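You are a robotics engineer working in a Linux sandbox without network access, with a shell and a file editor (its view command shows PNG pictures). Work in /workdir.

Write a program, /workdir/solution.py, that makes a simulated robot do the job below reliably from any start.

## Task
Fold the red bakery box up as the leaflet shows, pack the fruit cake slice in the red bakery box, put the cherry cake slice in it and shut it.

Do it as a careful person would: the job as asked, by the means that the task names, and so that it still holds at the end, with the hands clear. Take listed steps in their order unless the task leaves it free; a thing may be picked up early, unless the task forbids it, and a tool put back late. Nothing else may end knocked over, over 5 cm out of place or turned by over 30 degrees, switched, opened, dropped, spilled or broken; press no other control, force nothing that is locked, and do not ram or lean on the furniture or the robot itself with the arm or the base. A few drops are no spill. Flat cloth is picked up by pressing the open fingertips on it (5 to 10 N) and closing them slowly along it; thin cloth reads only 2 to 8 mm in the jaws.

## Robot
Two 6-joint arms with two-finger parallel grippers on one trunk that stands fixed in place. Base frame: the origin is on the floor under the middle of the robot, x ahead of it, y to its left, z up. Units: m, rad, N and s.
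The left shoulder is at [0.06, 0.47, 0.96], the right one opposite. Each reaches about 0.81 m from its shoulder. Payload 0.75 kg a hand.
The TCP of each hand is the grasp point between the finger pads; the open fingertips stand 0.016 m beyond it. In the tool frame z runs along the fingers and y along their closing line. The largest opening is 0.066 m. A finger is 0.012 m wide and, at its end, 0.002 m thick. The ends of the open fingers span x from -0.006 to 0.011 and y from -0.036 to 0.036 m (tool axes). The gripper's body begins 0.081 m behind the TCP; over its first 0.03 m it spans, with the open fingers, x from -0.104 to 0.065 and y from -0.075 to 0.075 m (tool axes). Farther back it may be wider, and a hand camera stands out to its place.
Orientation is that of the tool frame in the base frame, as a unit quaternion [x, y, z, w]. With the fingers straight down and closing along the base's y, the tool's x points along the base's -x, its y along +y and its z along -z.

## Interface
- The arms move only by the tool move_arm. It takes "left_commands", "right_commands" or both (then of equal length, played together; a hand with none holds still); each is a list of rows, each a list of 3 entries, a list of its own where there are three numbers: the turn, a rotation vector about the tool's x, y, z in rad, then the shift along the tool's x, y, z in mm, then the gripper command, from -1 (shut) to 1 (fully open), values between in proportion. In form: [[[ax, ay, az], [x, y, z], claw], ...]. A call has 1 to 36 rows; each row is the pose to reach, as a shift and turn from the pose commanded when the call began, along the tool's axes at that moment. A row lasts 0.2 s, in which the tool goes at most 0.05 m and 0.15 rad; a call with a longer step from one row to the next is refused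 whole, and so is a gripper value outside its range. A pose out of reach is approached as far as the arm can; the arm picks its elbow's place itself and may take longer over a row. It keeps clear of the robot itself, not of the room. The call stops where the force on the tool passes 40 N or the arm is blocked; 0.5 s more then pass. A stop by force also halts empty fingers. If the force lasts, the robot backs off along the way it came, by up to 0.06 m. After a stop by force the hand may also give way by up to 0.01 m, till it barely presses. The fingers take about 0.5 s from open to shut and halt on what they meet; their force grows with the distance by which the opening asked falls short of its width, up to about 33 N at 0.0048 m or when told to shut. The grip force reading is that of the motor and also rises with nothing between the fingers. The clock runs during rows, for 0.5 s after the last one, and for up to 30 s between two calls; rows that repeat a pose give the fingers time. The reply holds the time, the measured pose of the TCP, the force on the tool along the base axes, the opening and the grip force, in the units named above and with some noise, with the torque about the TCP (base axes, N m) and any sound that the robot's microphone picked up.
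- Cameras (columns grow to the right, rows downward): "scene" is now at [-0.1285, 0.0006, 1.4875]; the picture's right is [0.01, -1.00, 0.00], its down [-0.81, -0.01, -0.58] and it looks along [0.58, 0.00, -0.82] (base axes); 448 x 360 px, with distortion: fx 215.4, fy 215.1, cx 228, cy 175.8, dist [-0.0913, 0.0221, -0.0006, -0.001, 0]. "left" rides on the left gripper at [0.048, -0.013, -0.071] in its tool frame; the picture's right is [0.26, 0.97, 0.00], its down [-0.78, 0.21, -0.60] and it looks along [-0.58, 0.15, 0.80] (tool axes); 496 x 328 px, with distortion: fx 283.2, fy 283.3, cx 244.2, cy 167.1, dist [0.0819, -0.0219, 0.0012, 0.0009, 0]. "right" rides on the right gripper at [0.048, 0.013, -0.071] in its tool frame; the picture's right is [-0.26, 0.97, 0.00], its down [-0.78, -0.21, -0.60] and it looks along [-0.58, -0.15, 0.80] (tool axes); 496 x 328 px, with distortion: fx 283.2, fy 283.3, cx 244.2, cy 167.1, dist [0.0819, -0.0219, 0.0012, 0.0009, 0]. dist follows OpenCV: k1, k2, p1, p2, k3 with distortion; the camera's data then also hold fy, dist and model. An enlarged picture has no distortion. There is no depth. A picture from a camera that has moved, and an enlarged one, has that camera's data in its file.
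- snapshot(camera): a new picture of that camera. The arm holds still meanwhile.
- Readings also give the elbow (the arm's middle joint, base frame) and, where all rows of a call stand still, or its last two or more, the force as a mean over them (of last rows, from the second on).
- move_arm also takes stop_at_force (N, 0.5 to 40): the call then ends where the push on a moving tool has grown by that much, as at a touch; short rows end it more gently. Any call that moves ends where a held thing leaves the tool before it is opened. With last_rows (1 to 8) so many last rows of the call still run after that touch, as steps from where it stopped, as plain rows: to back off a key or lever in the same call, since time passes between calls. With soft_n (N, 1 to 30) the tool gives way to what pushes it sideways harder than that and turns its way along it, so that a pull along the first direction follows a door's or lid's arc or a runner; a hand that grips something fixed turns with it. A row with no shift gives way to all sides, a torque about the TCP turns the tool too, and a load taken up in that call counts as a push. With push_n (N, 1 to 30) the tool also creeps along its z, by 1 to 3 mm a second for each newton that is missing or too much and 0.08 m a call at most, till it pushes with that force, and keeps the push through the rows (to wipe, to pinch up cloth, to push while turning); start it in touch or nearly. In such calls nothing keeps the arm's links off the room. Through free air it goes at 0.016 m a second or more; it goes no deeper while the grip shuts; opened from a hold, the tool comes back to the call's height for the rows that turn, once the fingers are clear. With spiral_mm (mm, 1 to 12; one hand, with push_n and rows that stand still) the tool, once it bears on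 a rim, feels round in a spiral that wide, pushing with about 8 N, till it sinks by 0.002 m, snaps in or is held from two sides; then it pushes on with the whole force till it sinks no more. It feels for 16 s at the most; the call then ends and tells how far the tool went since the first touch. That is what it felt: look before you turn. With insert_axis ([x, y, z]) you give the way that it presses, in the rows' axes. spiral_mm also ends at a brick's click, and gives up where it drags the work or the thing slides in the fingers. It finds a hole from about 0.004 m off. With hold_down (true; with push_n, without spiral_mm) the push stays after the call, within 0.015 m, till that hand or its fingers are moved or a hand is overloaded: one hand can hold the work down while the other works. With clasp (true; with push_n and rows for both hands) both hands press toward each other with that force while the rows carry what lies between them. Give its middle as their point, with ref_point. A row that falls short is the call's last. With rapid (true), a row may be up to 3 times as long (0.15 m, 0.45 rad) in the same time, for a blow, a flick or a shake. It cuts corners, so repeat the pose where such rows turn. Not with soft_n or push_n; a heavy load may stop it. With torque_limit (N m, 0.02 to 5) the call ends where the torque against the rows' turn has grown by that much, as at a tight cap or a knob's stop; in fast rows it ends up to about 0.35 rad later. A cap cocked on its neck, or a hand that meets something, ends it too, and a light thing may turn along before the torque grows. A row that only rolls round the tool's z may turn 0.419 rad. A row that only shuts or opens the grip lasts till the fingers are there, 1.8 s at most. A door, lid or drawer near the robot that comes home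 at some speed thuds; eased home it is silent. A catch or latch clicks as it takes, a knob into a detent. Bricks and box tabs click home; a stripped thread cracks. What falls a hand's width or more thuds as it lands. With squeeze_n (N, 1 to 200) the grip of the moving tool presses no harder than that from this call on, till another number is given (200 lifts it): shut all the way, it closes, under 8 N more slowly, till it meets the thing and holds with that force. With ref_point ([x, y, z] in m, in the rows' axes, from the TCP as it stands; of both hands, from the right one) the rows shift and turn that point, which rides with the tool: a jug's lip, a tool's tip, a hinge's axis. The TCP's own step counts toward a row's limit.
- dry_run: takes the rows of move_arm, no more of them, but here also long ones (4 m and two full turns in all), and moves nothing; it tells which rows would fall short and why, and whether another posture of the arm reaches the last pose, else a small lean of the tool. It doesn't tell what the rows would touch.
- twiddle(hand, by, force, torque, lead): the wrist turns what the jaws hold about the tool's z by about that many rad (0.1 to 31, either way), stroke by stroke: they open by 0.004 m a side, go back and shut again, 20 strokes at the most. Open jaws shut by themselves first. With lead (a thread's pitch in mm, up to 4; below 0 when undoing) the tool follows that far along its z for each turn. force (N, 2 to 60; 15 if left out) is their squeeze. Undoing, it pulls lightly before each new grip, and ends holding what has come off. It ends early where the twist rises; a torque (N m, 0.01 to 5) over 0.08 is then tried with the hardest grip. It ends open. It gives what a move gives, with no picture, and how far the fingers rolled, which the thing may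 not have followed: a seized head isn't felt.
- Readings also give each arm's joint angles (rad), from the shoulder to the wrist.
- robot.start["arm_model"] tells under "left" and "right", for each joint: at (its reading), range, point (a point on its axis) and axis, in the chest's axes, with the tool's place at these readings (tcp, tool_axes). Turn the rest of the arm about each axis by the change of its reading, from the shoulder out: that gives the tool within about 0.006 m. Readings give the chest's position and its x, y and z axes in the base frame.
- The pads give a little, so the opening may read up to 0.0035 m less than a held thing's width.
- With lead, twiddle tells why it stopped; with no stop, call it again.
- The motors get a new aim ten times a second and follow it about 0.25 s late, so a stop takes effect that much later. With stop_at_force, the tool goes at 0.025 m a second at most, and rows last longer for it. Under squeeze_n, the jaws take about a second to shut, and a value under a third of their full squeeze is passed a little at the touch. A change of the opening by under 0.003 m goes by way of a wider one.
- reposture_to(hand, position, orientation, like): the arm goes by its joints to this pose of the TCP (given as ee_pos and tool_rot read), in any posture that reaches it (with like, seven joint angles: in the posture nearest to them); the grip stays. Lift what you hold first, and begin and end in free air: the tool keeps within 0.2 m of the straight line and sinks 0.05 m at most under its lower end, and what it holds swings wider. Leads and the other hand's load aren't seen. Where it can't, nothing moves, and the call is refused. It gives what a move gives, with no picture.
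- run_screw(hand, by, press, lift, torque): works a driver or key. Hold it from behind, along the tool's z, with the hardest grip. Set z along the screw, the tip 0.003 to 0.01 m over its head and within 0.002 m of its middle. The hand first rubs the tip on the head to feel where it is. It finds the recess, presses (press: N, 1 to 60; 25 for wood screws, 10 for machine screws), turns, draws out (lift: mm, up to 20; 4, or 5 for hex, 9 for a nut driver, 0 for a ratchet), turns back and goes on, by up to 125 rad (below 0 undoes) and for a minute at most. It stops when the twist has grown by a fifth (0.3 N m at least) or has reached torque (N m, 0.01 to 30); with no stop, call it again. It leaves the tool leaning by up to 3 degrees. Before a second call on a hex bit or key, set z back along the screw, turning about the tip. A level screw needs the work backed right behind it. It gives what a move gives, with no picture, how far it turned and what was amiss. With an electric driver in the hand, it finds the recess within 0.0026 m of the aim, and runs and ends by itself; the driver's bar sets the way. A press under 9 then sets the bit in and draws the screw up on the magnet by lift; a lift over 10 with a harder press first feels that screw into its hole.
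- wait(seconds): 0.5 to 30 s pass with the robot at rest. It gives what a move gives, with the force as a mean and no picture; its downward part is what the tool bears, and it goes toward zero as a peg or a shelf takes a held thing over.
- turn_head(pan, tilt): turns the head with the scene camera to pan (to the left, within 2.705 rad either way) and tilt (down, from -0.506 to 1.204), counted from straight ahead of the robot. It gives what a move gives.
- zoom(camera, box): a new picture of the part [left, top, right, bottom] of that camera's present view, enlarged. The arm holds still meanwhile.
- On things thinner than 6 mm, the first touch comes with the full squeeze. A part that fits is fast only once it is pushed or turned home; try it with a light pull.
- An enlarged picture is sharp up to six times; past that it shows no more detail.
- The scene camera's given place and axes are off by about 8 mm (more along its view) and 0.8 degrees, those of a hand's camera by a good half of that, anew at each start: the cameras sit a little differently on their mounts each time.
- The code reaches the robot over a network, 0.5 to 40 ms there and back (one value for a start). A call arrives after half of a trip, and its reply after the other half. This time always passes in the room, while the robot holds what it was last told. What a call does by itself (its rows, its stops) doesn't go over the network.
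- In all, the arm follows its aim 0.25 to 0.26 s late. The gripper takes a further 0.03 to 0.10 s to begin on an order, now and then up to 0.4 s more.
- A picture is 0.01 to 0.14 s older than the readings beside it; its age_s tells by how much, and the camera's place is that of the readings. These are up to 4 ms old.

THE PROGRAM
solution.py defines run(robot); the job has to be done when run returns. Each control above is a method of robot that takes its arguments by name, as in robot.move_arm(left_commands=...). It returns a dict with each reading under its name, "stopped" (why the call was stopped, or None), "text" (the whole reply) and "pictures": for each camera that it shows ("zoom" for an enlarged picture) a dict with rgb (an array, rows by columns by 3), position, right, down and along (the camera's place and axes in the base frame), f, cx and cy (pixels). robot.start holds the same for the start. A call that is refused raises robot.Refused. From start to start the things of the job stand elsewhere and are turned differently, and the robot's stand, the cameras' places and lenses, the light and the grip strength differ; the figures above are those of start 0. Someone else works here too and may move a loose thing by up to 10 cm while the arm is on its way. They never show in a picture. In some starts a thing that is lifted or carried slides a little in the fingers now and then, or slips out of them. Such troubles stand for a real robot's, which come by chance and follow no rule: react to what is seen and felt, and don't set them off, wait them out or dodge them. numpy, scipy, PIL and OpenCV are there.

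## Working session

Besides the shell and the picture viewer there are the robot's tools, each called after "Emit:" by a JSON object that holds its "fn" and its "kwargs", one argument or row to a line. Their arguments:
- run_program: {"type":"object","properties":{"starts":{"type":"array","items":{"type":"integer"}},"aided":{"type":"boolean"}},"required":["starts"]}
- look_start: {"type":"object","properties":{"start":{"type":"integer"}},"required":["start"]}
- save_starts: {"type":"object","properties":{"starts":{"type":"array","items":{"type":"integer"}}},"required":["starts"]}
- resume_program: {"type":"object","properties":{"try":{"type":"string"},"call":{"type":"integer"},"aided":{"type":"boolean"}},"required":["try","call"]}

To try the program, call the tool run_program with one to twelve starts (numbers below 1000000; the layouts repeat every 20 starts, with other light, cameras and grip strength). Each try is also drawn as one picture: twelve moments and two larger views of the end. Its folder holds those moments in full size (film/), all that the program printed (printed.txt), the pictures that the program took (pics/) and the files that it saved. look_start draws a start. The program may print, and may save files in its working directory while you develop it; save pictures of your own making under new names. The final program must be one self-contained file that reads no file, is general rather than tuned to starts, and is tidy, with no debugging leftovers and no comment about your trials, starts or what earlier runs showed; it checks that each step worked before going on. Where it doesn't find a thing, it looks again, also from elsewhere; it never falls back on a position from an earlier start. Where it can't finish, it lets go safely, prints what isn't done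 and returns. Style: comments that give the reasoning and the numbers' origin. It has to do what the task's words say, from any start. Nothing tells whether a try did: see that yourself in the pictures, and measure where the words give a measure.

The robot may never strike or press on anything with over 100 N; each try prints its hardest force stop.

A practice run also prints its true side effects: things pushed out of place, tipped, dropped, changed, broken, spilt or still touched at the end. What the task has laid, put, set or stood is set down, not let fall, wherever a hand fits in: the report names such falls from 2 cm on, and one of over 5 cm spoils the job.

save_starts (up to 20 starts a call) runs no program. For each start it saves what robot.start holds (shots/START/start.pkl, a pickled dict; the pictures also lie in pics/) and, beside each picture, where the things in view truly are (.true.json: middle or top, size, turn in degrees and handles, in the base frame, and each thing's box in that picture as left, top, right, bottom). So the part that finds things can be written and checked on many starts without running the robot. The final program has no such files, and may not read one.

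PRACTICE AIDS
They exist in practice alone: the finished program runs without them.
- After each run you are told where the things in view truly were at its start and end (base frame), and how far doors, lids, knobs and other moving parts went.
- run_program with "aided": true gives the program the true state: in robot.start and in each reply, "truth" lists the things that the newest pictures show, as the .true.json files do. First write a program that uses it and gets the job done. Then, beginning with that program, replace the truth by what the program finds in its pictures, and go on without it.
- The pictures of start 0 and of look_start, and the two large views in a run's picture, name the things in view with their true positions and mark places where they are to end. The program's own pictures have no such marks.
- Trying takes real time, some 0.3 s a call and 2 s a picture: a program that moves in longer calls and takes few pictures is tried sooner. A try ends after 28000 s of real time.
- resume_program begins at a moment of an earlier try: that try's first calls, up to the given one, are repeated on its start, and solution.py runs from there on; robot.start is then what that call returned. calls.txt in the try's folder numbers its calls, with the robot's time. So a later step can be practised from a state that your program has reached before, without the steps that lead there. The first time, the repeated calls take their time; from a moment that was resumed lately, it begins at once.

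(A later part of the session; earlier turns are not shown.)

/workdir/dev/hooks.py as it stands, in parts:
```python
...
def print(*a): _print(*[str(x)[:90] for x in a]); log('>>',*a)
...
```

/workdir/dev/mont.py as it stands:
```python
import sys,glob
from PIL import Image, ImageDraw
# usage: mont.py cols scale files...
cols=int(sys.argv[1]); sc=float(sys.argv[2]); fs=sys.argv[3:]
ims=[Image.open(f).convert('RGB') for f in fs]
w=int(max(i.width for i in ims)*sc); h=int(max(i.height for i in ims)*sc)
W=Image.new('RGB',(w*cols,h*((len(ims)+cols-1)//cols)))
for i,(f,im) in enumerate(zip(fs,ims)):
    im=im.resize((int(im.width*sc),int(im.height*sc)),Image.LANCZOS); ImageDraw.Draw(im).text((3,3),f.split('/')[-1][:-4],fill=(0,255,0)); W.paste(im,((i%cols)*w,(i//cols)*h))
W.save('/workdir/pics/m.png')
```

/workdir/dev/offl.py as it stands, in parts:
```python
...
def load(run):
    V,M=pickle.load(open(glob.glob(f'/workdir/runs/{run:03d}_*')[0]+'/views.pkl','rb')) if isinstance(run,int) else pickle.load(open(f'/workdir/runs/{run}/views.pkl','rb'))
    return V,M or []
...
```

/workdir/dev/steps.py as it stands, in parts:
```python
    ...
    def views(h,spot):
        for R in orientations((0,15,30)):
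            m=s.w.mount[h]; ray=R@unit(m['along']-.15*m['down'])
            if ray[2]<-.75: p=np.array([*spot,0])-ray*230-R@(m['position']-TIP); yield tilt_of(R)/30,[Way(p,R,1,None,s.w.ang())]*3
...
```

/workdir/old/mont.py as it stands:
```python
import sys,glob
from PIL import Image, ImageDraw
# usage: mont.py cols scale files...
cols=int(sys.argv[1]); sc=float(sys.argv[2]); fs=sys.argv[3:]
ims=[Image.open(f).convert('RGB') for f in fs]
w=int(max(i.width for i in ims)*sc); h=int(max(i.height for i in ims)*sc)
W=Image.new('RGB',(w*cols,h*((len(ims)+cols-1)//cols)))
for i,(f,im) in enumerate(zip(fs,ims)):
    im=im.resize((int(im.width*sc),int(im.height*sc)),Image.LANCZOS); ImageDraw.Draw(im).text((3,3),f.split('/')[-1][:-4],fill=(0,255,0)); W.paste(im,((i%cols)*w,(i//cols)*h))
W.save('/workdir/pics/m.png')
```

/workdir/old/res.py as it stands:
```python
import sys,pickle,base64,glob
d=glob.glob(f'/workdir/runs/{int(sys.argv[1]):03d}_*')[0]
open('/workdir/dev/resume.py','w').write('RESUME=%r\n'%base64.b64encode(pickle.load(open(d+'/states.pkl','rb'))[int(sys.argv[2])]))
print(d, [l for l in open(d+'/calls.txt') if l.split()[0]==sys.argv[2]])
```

View /workdir/pics/m.png

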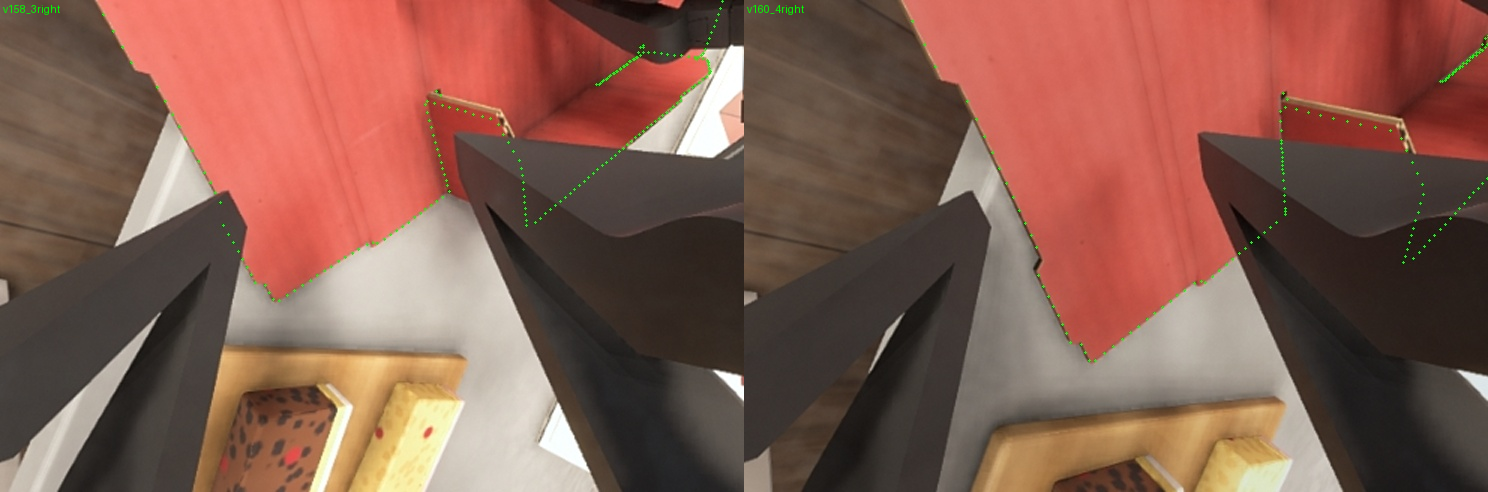

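```bash
cd /workdir; for d in runs/108_start*; do echo "== $d"; sed -n '/== folding front earL/,/== raising the front/p' $d/log.txt | grep -E 'plan|measured front|stopped' | grep -v '>>' | cut -c1-125 | head -7; done
```

```text
== runs/108_start60
#176 plan r0.5/g14/az90t40[0,-170,17] l0.0/g29/az0t0[0,0,3] 0s
!! 186 stopped in row 5 (right hand): the force on the tool passed its limit at 46 N (the readings are from after the
#204 t235 measured front -0(0) top -0(0) inner 0(0) [368. 106.   4.] 
#205 plan r0.5/g36/az90t40[0,-170,17] l0.0/g29/az0t0[0,0,3] 0s
#226 t260 measured front -0(0) top 3(6) inner 4(1) [368. 106.   4.] front=0 top=6 inner=1
#226 plan r2.5/g12/az90t40[-25,-170,17] l0.8/g33/az-90t12[0,30,4] 173s
#251 t326 measured front 37(38) top 31(52) inner 30(4) [370. 105.   4.] feR=80 feL=80 front=38 top=52 inner=4 <r 367 102 z1 4
== runs/108_start61
#226 plan r1.0/g17/az90t32[0,-170,15] l0.0/g28/az0t0[0,0,3] 1s
#242 t323 measured front -1(0) top 1(0) inner 1(0) [347. 181.   4.] 
#242 plan r1.0/g29/az90t40[-25,-170,17] l-1.0/g28/az0t0[0,0,3] 0s
#255 t340 measured front -0(-0) top 4(6) inner 4(2) [348. 182.   4.] front=-0 top=6 inner=2
#255 plan r2.9/g10/az75t41[-50,-170,18] l0.7/g32/az180t12[0,30,4] 31s
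#287 t390 measured front 29(27) top 30(56) inner 29(5) [318. 159.  21.] feR=78 feL=81 front=27 top=56 inner=5
#287 plan r1.5/g11/az90t40[-50,-122,86] l-0.8/g16/az180t12[0,30,4] 0s
== runs/108_start63
#169 plan r1.2/g25/az90t40[50,-170,17] l0.0/g30/az0t0[0,0,3] 0s
#190 t247 measured front -0(0) top 6(7) inner 6(5) [351.  99.  -2.] top=7 inner=5 <r 349 99 z1 -2 t0>
#190 plan r2.1/g13/az90t40[25,-170,17] l0.8/g22/az-120t12[0,30,4] 140s
#224 t321 measured front 42(42) top 30(50) inner 30(8) [330. 100.  10.] feR=80 feL=78 front=42 top=50 inner=8
== runs/108_start64
#180 plan r0.5/g36/az90t40[0,-170,17] l0.0/g30/az0t0[0,0,3] 0s
#196 t244 measured front -0(-0) top 5(7) inner 5(3) [376. 104.   4.] front=-0 top=7 inner=3
#196 plan r2.3/g12/az90t40[-25,-170,17] l0.7/g27/az-120t12[0,30,4] 163s
#219 t307 measured front 40(42) top 32(52) inner 32(5) [377. 102.   4.] feR=80 feL=80 front=42 top=52
== runs/108_start65
#202 plan r0.5/g36/az90t40[0,-170,17] l0.0/g28/az0t0[0,0,3] 1s
!! 212 stopped in row 5 (right hand): the force on the tool passed its limit at 47 N (the readings are from after the
#230 t281 measured front -0(0) top -2(-0) inner 2(-0) [368. 111.   5.] 
#231 plan r0.5/g36/az90t40[0,-170,17] l0.0/g28/az0t0[0,0,3] 1s
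!! 241 stopped in row 5 (right hand): the force on the tool passed its limit at 42 N (the readings are from after the
#259 t301 measured front -0(0) top -2(-0) inner 2(-0) [368. 111.   5.] 
#260 plan r0.5/g36/az90t40[0,-170,17] l0.0/g28/az0t0[0,0,3] 1s
== runs/108_start66
#167 plan r1.2/g27/az90t40[50,-170,17] l0.0/g37/az0t0[0,0,3] 0s
#188 t238 measured front 0(1) top 6(5) inner 6(7) [369.  97.  -2.] top=5 inner=7
#188 plan r2.4/g12/az90t40[25,-170,18] l0.7/g27/az-60t12[0,30,4] 165s
#213 t305 measured front 47(45) top 31(51) inner 30(10) [372.  94.  -2.] feR=80 feL=79 front=45 top=51 inner=10
== runs/108_start69
#157 plan r0.6/g36/az90t40[0,-170,17] l0.0/g30/az0t0[0,0,3] 0s
#175 t214 measured front 0(0) top 1(3) inner 1(-1) [354. 106.   4.] front=0 top=3 inner=-1
#175 plan r0.7/g36/az90t40[25,-170,17] l-1.0/g30/az0t0[0,0,3] 0s
#186 t227 measured front 2(2) top 3(4) inner 3(1) [354. 105.   3.] front=2 top=4 inner=1
#186 plan r2.7/g12/az90t40[-25,-170,17] l0.7/g34/az-90t12[0,30,4] 207s
#209 t290 measured front 45(46) top 31(53) inner 30(2) [356. 104.   3.] feR=80 feL=80 front=46 top=53
== runs/108_start71
#217 plan r0.9/g31/az105t41[0,-170,18] l0.0/g29/az0t0[0,0,3] 1s
#233 t273 measured front -0(0) top 1(1) inner 1(1) [352. 136.  -2.] 
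#233 plan r0.9/g36/az90t40[0,-170,17] l-1.0/g29/az0t0[0,0,3] 1s
#244 t284 measured front 3(4) top 1(0) inner 1(0) [353. 136.  -2.] front=4 top=0 inner=0
#244 plan r2.0/g11/az90t40[25,-170,17] l0.8/g22/az-120t12[0,30,4] 98s
#279 t353 measured front 36(37) top 33(56) inner 32(3) [331.  98.  -2.] feR=82 feL=80 front=37 top=56
== runs/108_start74
#151 plan r0.4/g25/az90t40[0,-170,17] l0.0/g30/az0t0[0,0,3] 0s
!! 161 stopped in row 5 (right hand): the force on the tool passed its limit at 43 N (the readings are from after the
#179 t206 measured front -1(0) top -1(-0) inner 2(-0) [377.  98.   5.] 
#180 plan r0.4/g29/az90t40[0,-170,17] l0.0/g30/az0t0[0,0,3] 0s
!! 190 stopped in row 5 (right hand): the force on the tool passed its limit at 40 N (the readings are from after the
#208 t226 measured front -1(0) top -1(-0) inner 2(-0) [378.  97.   5.] 
#209 plan r0.4/g29/az90t40[0,-170,17] l0.0/g29/az0t0[0,0,3] 1s
== runs/108_start77
#180 plan r0.5/g36/az90t40[0,-170,17] l0.0/g30/az0t0[0,0,3] 1s
#196 t248 measured front -0(-0) top 4(6) inner 4(2) [374.  98.   4.] front=-0 top=6 inner=2
#196 plan r2.4/g12/az90t40[-25,-170,17] l0.8/g34/az-90t12[0,30,4] 162s
#219 t312 measured front 44(43) top 29(52) inner 28(4) [376.  97.   3.] feR=80 feL=79 front=43 top=52
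== runs/108_start78
#196 plan r0.5/g21/az90t40[0,-170,17] l0.0/g29/az0t0[0,0,3] 1s
#217 t274 measured front 0(0) top 5(7) inner 5(3) [350. 135.   4.] top=7 inner=3
#217 plan r2.4/g12/az90t40[25,-170,17] l0.8/g23/az-120t12[0,30,4] 103s
!! 236 stopped in row 5 (right hand): the force on the tool passed its limit at 47 N (the readings are from after the
#254 t322 measured front 0(0) top 5(7) inner 5(3) [329. 121.   4.] 
#255 plan r2.4/g12/az90t40[25,-170,17] l0.8/g23/az-120t12[0,30,4] 39s
#280 t391 measured front 44(43) top 29(52) inner 28(5) [330. 120.   4.] feR=79 feL=80 front=43 top=52 inner=5
== runs/108_start79
#214 plan r0.5/g36/az90t40[0,-170,17] l0.0/g28/az0t0[0,0,3] 1s
#230 t275 measured front 1(-0) top 1(4) inner 1(-0) [386.  98.   4.] front=-0 top=4 inner=-0
#230 plan r2.1/g10/az90t40[-50,-170,17] l0.7/g34/az-90t12[0,30,4] 152s
#253 t339 measured front 34(33) top 30(55) inner 30(5) [389.  96.   4.] feR=79 feL=83 front=33 top=55 inner=5
```

```bash
cd /workdir; sed -n '/== folding front earL/,$p' runs/108_start79/log.txt | cut -c1-200 | head -50; echo; sed -n '/== folding the flap/,$p' runs/108_start77/log.txt | cut -c1-200 | head -90
```

```text
== folding front earL #214 t260 real 311
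#214 plan r0.5/g36/az90t40[0,-170,17] l0.0/g28/az0t0[0,0,3] 1s
#226 wait front=4 top=19 inner=15 r[   3 -149   57] F[ -5 -11  -5] w50.8
#230 t275 measured front 1(-0) top 1(4) inner 1(-0) [386.  98.   4.] front=-0 top=4 inner=-0
#230 plan r2.1/g10/az90t40[-50,-170,17] l0.7/g34/az-90t12[0,30,4] 152s
#244 wait top=97 inner=7 <r 381 97 z1 4 t0> r[ -49 -127    3] F[ -8 -26  11] w2.1
#247 wait feR=102 feL=97 front=64 top=89 inner=10 r[-50 -36  80] F[ -8 -12   4] w50.4
#253 t339 measured front 34(33) top 30(55) inner 30(5) [389.  96.   4.] feR=79 feL=83 front=33 top=55 inner=5
== raising the front wall #253 t339 real 559
#253 plan r2.2/g22/az63t22[-35,-87,67] l0.4/g31/az0t0[76,25,27] 0s
!! 268 stopped in row 1 (right hand): the held thing left the tool; the commanded pose is now the measured one
#291 wait sideL=78 front=56 top=27 inner=33 <r 379 104 z1 2 t0> r[-34 -71  71] F[ 1  1 -6] w30.6
#296 t403 measured front 50(51) top 30(26) inner 30(33) [387. 103.   2.] front=51
#296 plan r2.3/g24/az63t22[-35,-87,67] l0.4/g31/az0t0[76,25,27] 0s
#323 wait sideL=81 top=34 inner=66 r[-34 -70  71] F[ 2  5 -5] w29.7
#328 t447 measured front 49(52) top 50(34) inner 50(66) [385. 101.   2.] 
#328 plan r2.1/g23/az63t22[-35,-79,42] l0.4/g31/az0t0[76,25,27] 0s
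#366 wait sideL=79 front=57 top=1 inner=51 <r 375 116 z1 0 t0> r[-33 -71  72] F[ 3  4 -7] w29.8
#371 t506 measured front 48(51) top 28(1) inner 28(51) [384. 115.   0.] front=51
#380 moved l0.4/g30/az0t0[76,0,27] [400.  90.  10.] [399.  90.  10.]  <r 391 91 z2 10 t0>
#371 plan r1.8/g27/az63t22[-35,-89,69] l0.9/g24/az-90t12[36,36,3] 10s
!! 400 stopped in row 6 (right hand): the force on the tool passed its limit at 40 N (the readings are from after the
#409 wait sideL=81 feR=81 front=60 top=24 inner=75 <r 394 90 z1 9 t0> r[-34 -72  73] F[ 1  1 -6] w29.6
#414 t557 measured front 49(52) top 46(20) inner 46(70) [403.  89.   9.] feR=79 front=52 top=20 inner=70
#414 plan r1.8/g27/az63t22[-35,-79,47] l0.9/g24/az-90t12[36,36,3] 0s
#451 wait sideR=74 front=58 top=4 inner=54 <r 398 101 z1 8 t0> r[-33 -71  72] F[ 0  2 -6] w30.0
#456 t608 measured front 49(52) top 31(4) inner 31(54) [407.  99.   9.] front=52
STUCK it did not take
END 884 608.1 {'move_arm': (269, 492), 'snapshot': (88, 60), 'zoom': (78, 45), 'wait': (15, 58), 'reposture_to': (6, 7)} 

== folding the flap #377 t555 real 892
#382 cherry [ 451. -329.   80.] 10 
#383 fruit [ 361. -319.  -92.] 10 
#392 moved l0.4/g24/az0t0[-76,-25,27] [360.  30.  -2.] [360.  30.  -2.]  <r 355 30 z1 -2 t0>
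#383 plan r1.7/g14/az-91t12[13,-349,18] 12s
#405 cherry [ 450. -329.   80.] 10  <r 360 28 z1 -1 t0> <f 386 30 z13 88 t0>
#406 fruit [389.  29. -92.] 3.0 
== packing the fruit cake slice #406 t593 real 935
#409 cherry [ 451. -330.   80.] 10 
#409 plan r1.4/g15/az0t0[102,-356,18] 0s
#422 cherry [340.  33. -91.] 3.0  <r 353 28 z1 -1 t0> <c 323 34 z13 88 t0>
#425 cherry [339.  33. -92.] 3.0 
#425 plan l0.5/g15/az0t0[-20,2,11] 0s
#438 cherry [338.  30. -90.] 3.0  <r 347 27 z1 -1 t0>
#441 cherry [337.  30. -92.] 3.0 
#441 plan l0.4/g15/az0t0[-15,2,11] 0s
#454 cherry [317.  30. -92.] 3.0  <r 341 27 z1 -2 t0> <f 381 27 z13 86 t0> <c 313 30 z13 89 t0>
== packing the cherry cake slice #454 t648 real 983
#454 plan l0.8/g25/az-90t48[0,220,78] r0.5/g14/az0t0[0,-71,33] r0.3/g32/az90t26[0,-34,150] l0.4/g15/az-105t25[0,91,37] 0s
#459  r[  0 -71  33]>[ 0 -2 -2]
#461 grip  r[  0 -72  30] F[2 1 7] w8.3
#462  r[  0 -71  33]>[ 1 -1 -3]
#464 back=87 lid=27 l[  0  33 155]>[ 0  1 -4]
swing check [(88, 87), (30, 27)]
#467  r[   0 -135  130]>[ 1  1 -1]
#469 back=90 lid=42 <r 340 24 z1 -1 t0> <f 381 23 z13 87 t0> <c 313 27 z13 89 t0> l[  0  -2 135]>[ 0  1 -4]
#472 flap=74 r[  0 -34 150]>[ 0  0 -1]
#474 lid=45 l[  0  24 158]>[-1  0 -5]
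#477  l[ 0 91 37]>[ 1 -1 -3]
#479 lid=50 flap=88 r[  0 -38 136]>[ 0  1 -1] l[ 0 81 37]>[-1 -3 -2]
#481 lid=52 flap=98 <r 340 28 z1 -1 t0> <f 381 27 z13 87 t0> <c 312 30 z13 89 t0> r[  0 -39 119]>[0 2 2] l[ 0 81 37]>[-1 -3 -2]
#483 lid=58 wingR=29 flap=111 r[  0 -39 103]>[-1  4  0] l[ 0 81 37]>[-1 -3 -2]
#485 lid=64 wingR=21 flap=120 r[  0 -41  91]>[-1  4  0] l[ 0 81 37]>[-1 -3 -2]
#487 lid=70 wingR=14 r[  0 -44  80]>[-1  5  2] l[ 0 81 37]>[-1 -3 -2]
#489 lid=79 wingR=3 r[  0 -47  66]>[-1  4  1] l[ 0 81 37]>[-1 -3 -2]
#491 lid=81 wingR=-2 flap=96 r[  0 -51  65]>[0 3 0] l[ 0 82 37]>[-2  1 -5]
#493 lid=84 wingR=-6 r[  0 -57  63]>[0 2 0] l[ 0 82 37]>[-2  1 -5]
#495 lid=90 wingR=-18 flap=91 r[  0 -61  52]>[0 3 0] l[ 0 82 37]>[-2  2 -5]
#498 wait  r[  0 -57  53] F[-4 -6 12] w58.5
#499  r[  0 -61 103]>[ 0  1 -1] l[  0 106  97]>[-2  1 -4]
#503 wait  r[  30 -417  349] F[9 4 4] w66.0
#505 t692 measured back 89(90) lid 53(90) wingR 82(-18) flap 102(90) [345.  28.  -1.] 
>> shutting the box: there is no place for the box at which the hands reach it
#508 t692 measured back 90(90) lid 52(90) wingR 82(-18) flap 102(90) [344.  28.  -1.] 
#510 t692 measured lid 52(90) wingR 82(-18) flap 103(90) [344.  28.  -1.] 
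#512 t692 measured lid 53(90) wingR 82(-18) wingL 97(98) flap 103(90) [344.  28.  -1.] 
>> shutting the box: there is no place for the box at which the hands reach it
#516 t692 measured back 90(90) lid 51(90) wingR 82(-18) flap 102(90) [344.  28.  -1.] 
#518 t692 measured lid 51(90) wingR 82(-18) flap 102(90) [344.  28.  -1.] 
#520 t692 measured lid 51(90) wingR 82(-18) wingL 97(98) flap 102(90) [344.  28.  -1.] 
>> shutting the box: there is no place for the box at which the hands reach it
#524 t692 measured back 90(90) lid 51(90) wingR 82(-18) flap 102(90) [344.  28.  -1.] 
#526 t692 measured lid 51(90) wingR 82(-18) flap 102(90) [344.  28.  -1.] 
#528 t692 measured lid 51(90) wingR 82(-18) wingL 98(98) flap 102(90) [344.  28.  -1.] 
>> shutting the box: there is no place for the box at which the hands reach it
#532 t692 measured back 90(90) lid 49(90) wingR 82(-18) flap 101(90) [344.  28.  -1.] 
#534 t692 measured lid 50(90) wingR 82(-18) flap 101(90) [344.  28.  -1.] 
#536 t692 measured lid 50(90) wingR 82(-18) wingL 98(98) flap 100(90) [343.  28.  -1.] 
STUCK there is no place for the box at which the hands reach it
END 1154 692.2 {'move_arm': (252, 534), 'snapshot': (140, 87), 'zoom': (125, 93), 'wait': (20, 87)} 
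```

```bash
cd /workdir; grep -n "def between_states" -A6 src/*.py; grep -n "^CARD\|^SHUT\b" src/*.py; cat dev/e_step.py; cat dev/res.py; cat dev/ed.py; ls runs/108_start77/ | tail -32 | tr '\n' ' '
```

```text
src/b_card.py:69:def between_states(first, last, count):
src/b_card.py-70-    return [{k: first[k] + (last[k] - first[k]) * t for k in first} for t in np.linspace(0, 1, count)]
src/b_card.py-71-
src/b_card.py-72-
src/b_card.py-73-def exact_frames(angles):
src/b_card.py-74-    """For each panel the turn and shift that take the flat blank (z = 0 in mid card) into the box frame."""
src/b_card.py-75-    found = {'floor': (np.eye(3), UP * CARD / 2)}
src/b_card.py:4:CARD = 3.
src/b_card.py:45:SHUT = {'back': 89, 'lid': 91, 'flap': 88}
LIMIT=1500
TRIES=1
_follow=Rig.follow
def follow(s,ways,*a,**k):
    if not DBG['verbose']: return _follow(s,ways,*a,**k)
    v=DBG['verbose']
    for step in zip(*ways.values()):
        DBG['verbose']=0; _follow(s,{h:[w] for h,w in zip(ways,step)},*a,**k); DBG['verbose']=v; s.snapshot('scene')
        cv2.imwrite(f"s_{DBG['calls']}.jpg",s.zoom(s.world.pose[:2]+[30,50],70)['rgb'][...,::-1])
        log(f"#{DBG['calls']-1}",news(),*[f"{h[0]}{w.p.round().astype(int)}>{(s.tips(h)[0]-w.p).round().astype(int)}" for h,w in zip(ways,step)])
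Rig.follow=follow
def test(s): steps(s,verbose=('shutting',))
# usage: res.py RUN CALL [RUN CALL ...]   (the blob is chosen by the robot's time)
import sys,pickle,base64,glob
R={}
for run,call in zip(sys.argv[1::2],sys.argv[2::2]):
    d=glob.glob('/workdir/runs/'+run+'*')[0]; t=[float(l.split()[1]) for l in open(d+'/calls.txt') if l.split()[0]==call][0]
    R[t]=base64.b64encode(pickle.load(open(d+'/states.pkl','rb'))[int(call)]); print(d,call,t)
open('/workdir/dev/resume.py','w').write('RESUME=%r\n'%R)
def sub(f,a,b):
    f='/workdir/src/'+{'a':'a_arms','b':'b_card','c':'c_vision','d':'d_world','e':'e_planner','f':'f_rig','g':'g_paths','h':'h_job'}[f]+'.py' if len(f)==1 else f
    s=open(f).read(); assert s.count(a)==1,(f,a,s.count(a)); open(f,'w').write(s.replace(a,b))
def between(f,a,b,new):
    f='/workdir/src/'+{'a':'a_arms','b':'b_card','c':'c_vision','d':'d_world','e':'e_planner','f':'f_rig','g':'g_paths','h':'h_job'}[f]+'.py' if len(f)==1 else f
    s=open(f).read(); assert s.count(a)==1,(f,a,s.count(a)); i=s.index(a); j=s.index(b,i) if b else len(s); open(f,'w').write(s[:i]+new+s[j:])
v505_0scene.jpg v505_8scene.jpg v505_9scene.jpg v506_1scene.jpg v508_2scene.jpg v508_3scene.jpg v510_4scene.jpg v510_5scene.jpg v512_6scene.jpg v512_7scene.jpg v514_8scene.jpg v516_0scene.jpg v516_9scene.jpg v518_1scene.jpg v518_2scene.jpg v520_3scene.jpg v520_4scene.jpg v522_5scene.jpg v524_6scene.jpg v524_7scene.jpg v526_8scene.jpg v526_9scene.jpg v528_0scene.jpg v528_1scene.jpg v530_2scene.jpg v532_3scene.jpg v532_4scene.jpg v534_5scene.jpg v534_6scene.jpg v536_7scene.jpg v536_8scene.jpg views.pkl 
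```

```bash
cd /workdir; cat src/b_card.py | sed -n 1,166p
```

```text
# ------------------------------------------------------------------------------------------------------ things

# Sizes measured in pictures of the things as they lie on the table.
CARD = 3.
BOARD, SLICE = (130, 190, 10), (100, 48, 20)

Panel = namedtuple('Panel', 'parent hinge axis outline')


def mirrored(points):
    return [(-x, y) for x, y in points]


def symmetric(points):
    return points + mirrored(points)[::-1]


def pair_of(name, parents, hinge, axis, outline):
    return {name + 'R': Panel(parents[0], hinge, axis, outline),
            name + 'L': Panel(parents[-1], (-hinge[0], hinge[1]), (axis[0], -axis[1]), mirrored(outline))}


# The flat blank. A crease's angle is 0 when flat and 90 in the finished box. The front wall is double: 'top' is
# the strip along its upper edge, and 'inner' the layer whose tabs click into the floor.
SIDES, FRONT_EARS, BACK_EARS, WINGS = [(n + 'R', n + 'L') for n in ('side', 'front ear', 'back ear', 'wing')]
PANELS = {
    'floor': Panel(None, (0, 0), (1, 0), symmetric([(76.5, -74), (76.5, 74)])),
    **pair_of('side', ['floor'], (76.5, 0), (0, -1), [(76.5, -70.7), (127.8, -70.7), (127.8, 70.7), (76.5, 70.7)]),
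    **pair_of('front ear', SIDES, (0, -70.7), (-1, 0),
              [(80, -70.7), (80, -130.3), (116.5, -130.3), (126.3, -111.5), (126.3, -70.7)]),
    **pair_of('back ear', SIDES, (0, 70.7), (1, 0),
              [(80, 70.7), (80, 129.3), (116.5, 129.3), (126.3, 110), (126.3, 70.7)]),
    'front': Panel('floor', (0, -74), (-1, 0), symmetric([(78, -74), (78, -125.2)])),
    'top': Panel('front', (0, -125.2), (-1, 0), symmetric([(74.5, -125.2), (74.5, -132)])),
    'inner': Panel('top', (0, -132), (-1, 0), symmetric([(74, -132), (71.3, -181.2)])),
    'back': Panel('floor', (0, 74), (1, 0), symmetric([(77.5, 74), (77.5, 125.2)])),
    'lid': Panel('back', (0, 125.2), (1, 0), symmetric([(72.5, 125.2), (72.5, 263.2)])),
    **pair_of('wing', ['lid'], (72, 0), (0, -1),
              [(72, 131.5), (80, 133.7), (88, 138.7), (96, 146.7), (104, 157), (116, 178), (116, 239.5), (72, 257)]),
    'flap': Panel('lid', (0, 263.2), (1, 0), symmetric([(68, 263.2), (56.5, 307)]))}
NAMES = list(PANELS)
CREASES = NAMES[1:]
RIMS = {name: half_planes(panel.outline) for name, panel in PANELS.items()}
FLAT = dict.fromkeys(CREASES, 0.)
SHUT = {'back': 89, 'lid': 91, 'flap': 88}
FRONT_WALL, LID = ('front', 'top', 'inner') + FRONT_EARS, ('back', 'lid', 'flap')


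def family(name):
    """A panel and all that hangs on it."""
    return (name,) + tuple(m for child in CREASES if PANELS[child].parent == name for m in family(child))


def moved_by(creases):
    return [name for name in NAMES if any(name in family('top' if c == 'roll' else c) for c in creases)]


def bent(angles, **new):
    """Angles with some changed. 'roll' stands for the two creases along the front wall's top, which bend as one."""
    if 'roll' in new:
        new['top'] = new['inner'] = new.pop('roll') / 2
    return {**angles, **new}


def angle_of(angles, name):
    return angles['top'] + angles['inner'] if name == 'roll' else angles[name]


def between_states(first, last, count):
    return [{k: first[k] + (last[k] - first[k]) * t for k in first} for t in np.linspace(0, 1, count)]


def exact_frames(angles):
    """For each panel the turn and shift that take the flat blank (z = 0 in mid card) into the box frame."""
    found = {'floor': (np.eye(3), UP * CARD / 2)}
    for name in CREASES:
        parent, hinge, axis, _ = PANELS[name]
        R, t = found[parent]
        Q = rx(rad(angles[name]) * axis[0]) if axis[0] else ry(rad(angles[name]) * axis[1])
        o = np.array([*hinge, 0.])
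        found[name] = R @ Q, t + R @ (o - Q @ o)
    return found


@lru_cache(2000)
def kept_frames(values):
    return exact_frames(dict(zip(CREASES, values)))


def frames(angles):
    return kept_frames(tuple(round(angles[name], 1) for name in CREASES))


def on_panel(angles, name, x, y, z=0.):
    R, t = frames(angles)[name]
    return R @ [x, y, z] + t


def inward(angles, name):
    """The way in which a panel moves as it is folded further."""
    return frames(angles)[name][0][:, 2]


def card_polygons(angles, names=NAMES):
    found = frames(angles)
    return [np.array(PANELS[n].outline) @ found[n][0][:, :2].T + found[n][1] for n in names]


def edge_samples():
    """Points every 4 mm along the blank's cut edges: panel, x, y and the outward direction."""
    rows = []
    for index, name in enumerate(CREASES, 1):
        corners = np.array(PANELS[name].outline)
        for a, b in zip(corners, np.roll(corners, -1, 0)):
            out = unit([b[1] - a[1], a[0] - b[0]])
            out *= np.sign(out @ (a - corners.mean(0)))
            count = max(1, int(norm(b - a) / 4))
            for p in a + np.outer((np.arange(count) + .5) / count, b - a):
                if any(outside(RIMS[other], p + out * .8) < .01 for other in NAMES if other != name):
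                    continue
                if name != 'inner' or out[1] > -.9 or not 24 < abs(p[0]) < 61:
                    rows.append([index, *p, *out])
                elif 27 < abs(p[0]) < 58:  # a tab
                    rows.append([index, *(p + out * 3), *out])
    for side in (1, -1):  # the slots in the floor
        for x in side * np.arange(27, 59, 4.):
            rows += [[0, x, -66.2, 0, -1], [0, x, -70.2, 0, 1]]
        rows += [[0, side * 24, -68.2, side, 0], [0, side * 60.5, -68.2, -side, 0]] * 2
    return np.array(rows)


EDGES = edge_samples()


def edges_of(names):
    return np.isin(EDGES[:, 0], [NAMES.index(name) for name in names])


def edge_points(angles, eye, rows=EDGES, face=None):
    """Edge samples in the box frame, on the face that is turned to the eye.

    Also gives their outward directions, their panels' normals and how squarely the eye looks on these."""
    found, index = exact_frames(angles), rows[:, 0].astype(int)
    R, t = [np.array([found[name][k] for name in NAMES])[index] for k in (0, 1)]
    points, normals = R[:, :, 0] * rows[:, 1:2] + R[:, :, 1] * rows[:, 2:3] + t, R[:, :, 2]
    facing = ((eye - points) * normals).sum(1) / norm(eye - points, axis=1)
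    face = np.sign(facing) if face is None else face
    return (points + normals * face[:, None] * CARD / 2, R[:, :, 0] * rows[:, 3:4] + R[:, :, 1] * rows[:, 4:5],
            normals, facing)


def outline(angles):
    return edge_points(angles, UP * 500)[0]


def hidden(angles, eye, points, rows=EDGES):
    """Which edge samples lie behind another panel."""
    behind = np.zeros(len(points), bool)
    for index, (name, (R, t)) in enumerate(exact_frames(angles).items()):
        e, q = (eye - t) @ R, (points - t) @ R
        s = e[2] / (e[2] - q[:, 2] + 1e-9)
        crossing = e + (q - e) * s[:, None]
        behind |= (rows[:, 0] != index) & (s > 0) & (q[:, 2] * e[2] < 0) & (outside(RIMS[name], crossing) < 1)
    return behind
```

```bash
cd /workdir; ls runs/108_start77/ | grep '^v4[0-9]' | tr '\n' ' '; sed -n '/== creasing the lid/,/== folding the flap/p' runs/108_start77/log.txt | cut -c1-160; python - <<'E'
import pickle,numpy as np,cv2
V,M=pickle.load(open('runs/108_start77/views.pkl','rb'))
ims=[]
for v in V:
    if 400<v[0]<460:
        t=v[6]; print(v[0],v[1],[round(t.get('red bakery box '+k,{}).get('now',-1)) for k in ('right lid wing','left lid wing','right side','left side','back wall','lid')],end='; ')
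        if v[1]=='slice': cv2.imwrite(f'/tmp/sl_{v[0]}.jpg',v[2]['rgb'][...,::-1])
E
ls /tmp/sl_4*; python dev/mont.py 3 1.0 /tmp/sl_422.jpg /tmp/sl_438.jpg /tmp/sl_454.jpg runs/108_start77/v505_0scene.jpg
```

```text
v403_8scene.jpg v407_1scene.jpg v420_4scene.jpg v423_6scene.jpg v436_9scene.jpg v439_1scene.jpg v452_4scene.jpg v457_6left.jpg v458_7right.jpg == creasing the lid #312 t456 real 737
#312 plan l-0.5/g14/az-134t37[101,162,131] r-0.9/g19/az0t0[-50,-71,29] 0s
#321 t470 measured back 45(45) lid 13(14) wingR 54(53) [371.  98.   3.] wingR=53
#321 plan l1.6/g4/az-90t41[69,161,133] r-0.9/g19/az0t0[-50,-71,29] 0s
#328 wait lid=30 wingR=79 <r 354 105 z2 11 t1> l[ 53 149 144] F[13 -2  2] w0.0
#332 t488 measured back 43(45) lid 18(16) wingR 90(53) [365. 100.   6.] lid=16 wingR=53 <r 361 101 z1 5 t0>
== folding wingR #332 t488 real 790
#332 plan l0.0/g23/az-29t47[-101,163,130] r-0.9/g19/az0t0[-50,-71,29] 0s
#343 t507 measured back 39(40) lid 16(16) wingR 90(53) wingL 56(52) [366. 100.   5.] back=40 wingL=52
#343 plan l1.6/g4/az-90t45[-69,171,125] r-0.9/g19/az0t0[-50,-71,29] 0s
#350 wait lid=26 wingL=72 <r 375 92 z1 -3 t0> l[-52 158 133] F[-4  2  7] w0.0
#354 t524 measured back 44(45) lid 18(17) wingR 87(53) wingL 53(52) [375.  96.   1.] back=45 lid=17 wingL=52 <r 371 96 z1 0 t0>
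#354 plan l1.5/g4/az-90t38[-69,158,134] r-0.9/g19/az0t0[-50,-71,29] 0s
#361 wait back=48 lid=22 wingL=170 <r 377 92 z1 -4 t0> l[-53 144 140] F[-4  1  6] w3.8
#365 t540 measured back 45(45) lid 17(17) wingR 86(53) wingL 98(98) [375.  96.   1.] lid=17 wingL=98 <r 372 95 z1 0 t0>
== folding wingL #365 t540 real 871
#365 plan l0.3/g55/az-90t25[0,187,185] r-0.9/g19/az0t0[-50,-71,29] 0s
#373 wait back=12 lid=14 flap=103 l[  0 230  93] F[-7  6  3] w1.7
#377 t555 measured back 22(24) lid 16(14) wingR 84(53) flap 56(56) [375.  97.   1.] back=24 flap=56
== folding the flap #377 t555 real 892
403 scene [53, 98, 90, 89, 24, 14]; 405 slice [53, 98, 90, 89, 24, 14]; 406 slice [53, 98, 90, 89, 24, 14]; 407 scene [53, 98, 90, 89, 24, 14]; 409 slice [53, 98, 90, 89, 24, 14]; 412 slice [53, 98, 90, 89, 24, 14]; 420 scene [53, 98, 90, 89, 24, 14]; 422 slice [53, 98, 90, 89, 24, 14]; 423 scene [53, 98, 90, 89, 24, 14]; 425 slice [53, 98, 90, 89, 24, 14]; 428 slice [53, 98, 90, 89, 24, 14]; 436 scene [53, 98, 90, 89, 24, 14]; 438 slice [53, 98, 90, 89, 24, 14]; 439 scene [53, 98, 90, 89, 24, 14]; 441 slice [53, 98, 90, 89, 24, 14]; 444 slice [53, 98, 90, 89, 24, 14]; 452 scene [53, 98, 90, 89, 24, 14]; 454 slice [53, 98, 90, 89, 24, 14]; 457 left [53, 98, 90, 89, 24, 14]; 458 right [53, 98, 90, 89, 24, 14]; /tmp/sl_405.jpg
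/tmp/sl_406.jpg
/tmp/sl_409.jpg
/tmp/sl_412.jpg
/tmp/sl_422.jpg
/tmp/sl_425.jpg
/tmp/sl_428.jpg
/tmp/sl_438.jpg
/tmp/sl_441.jpg
/tmp/sl_444.jpg
/tmp/sl_454.jpg
```

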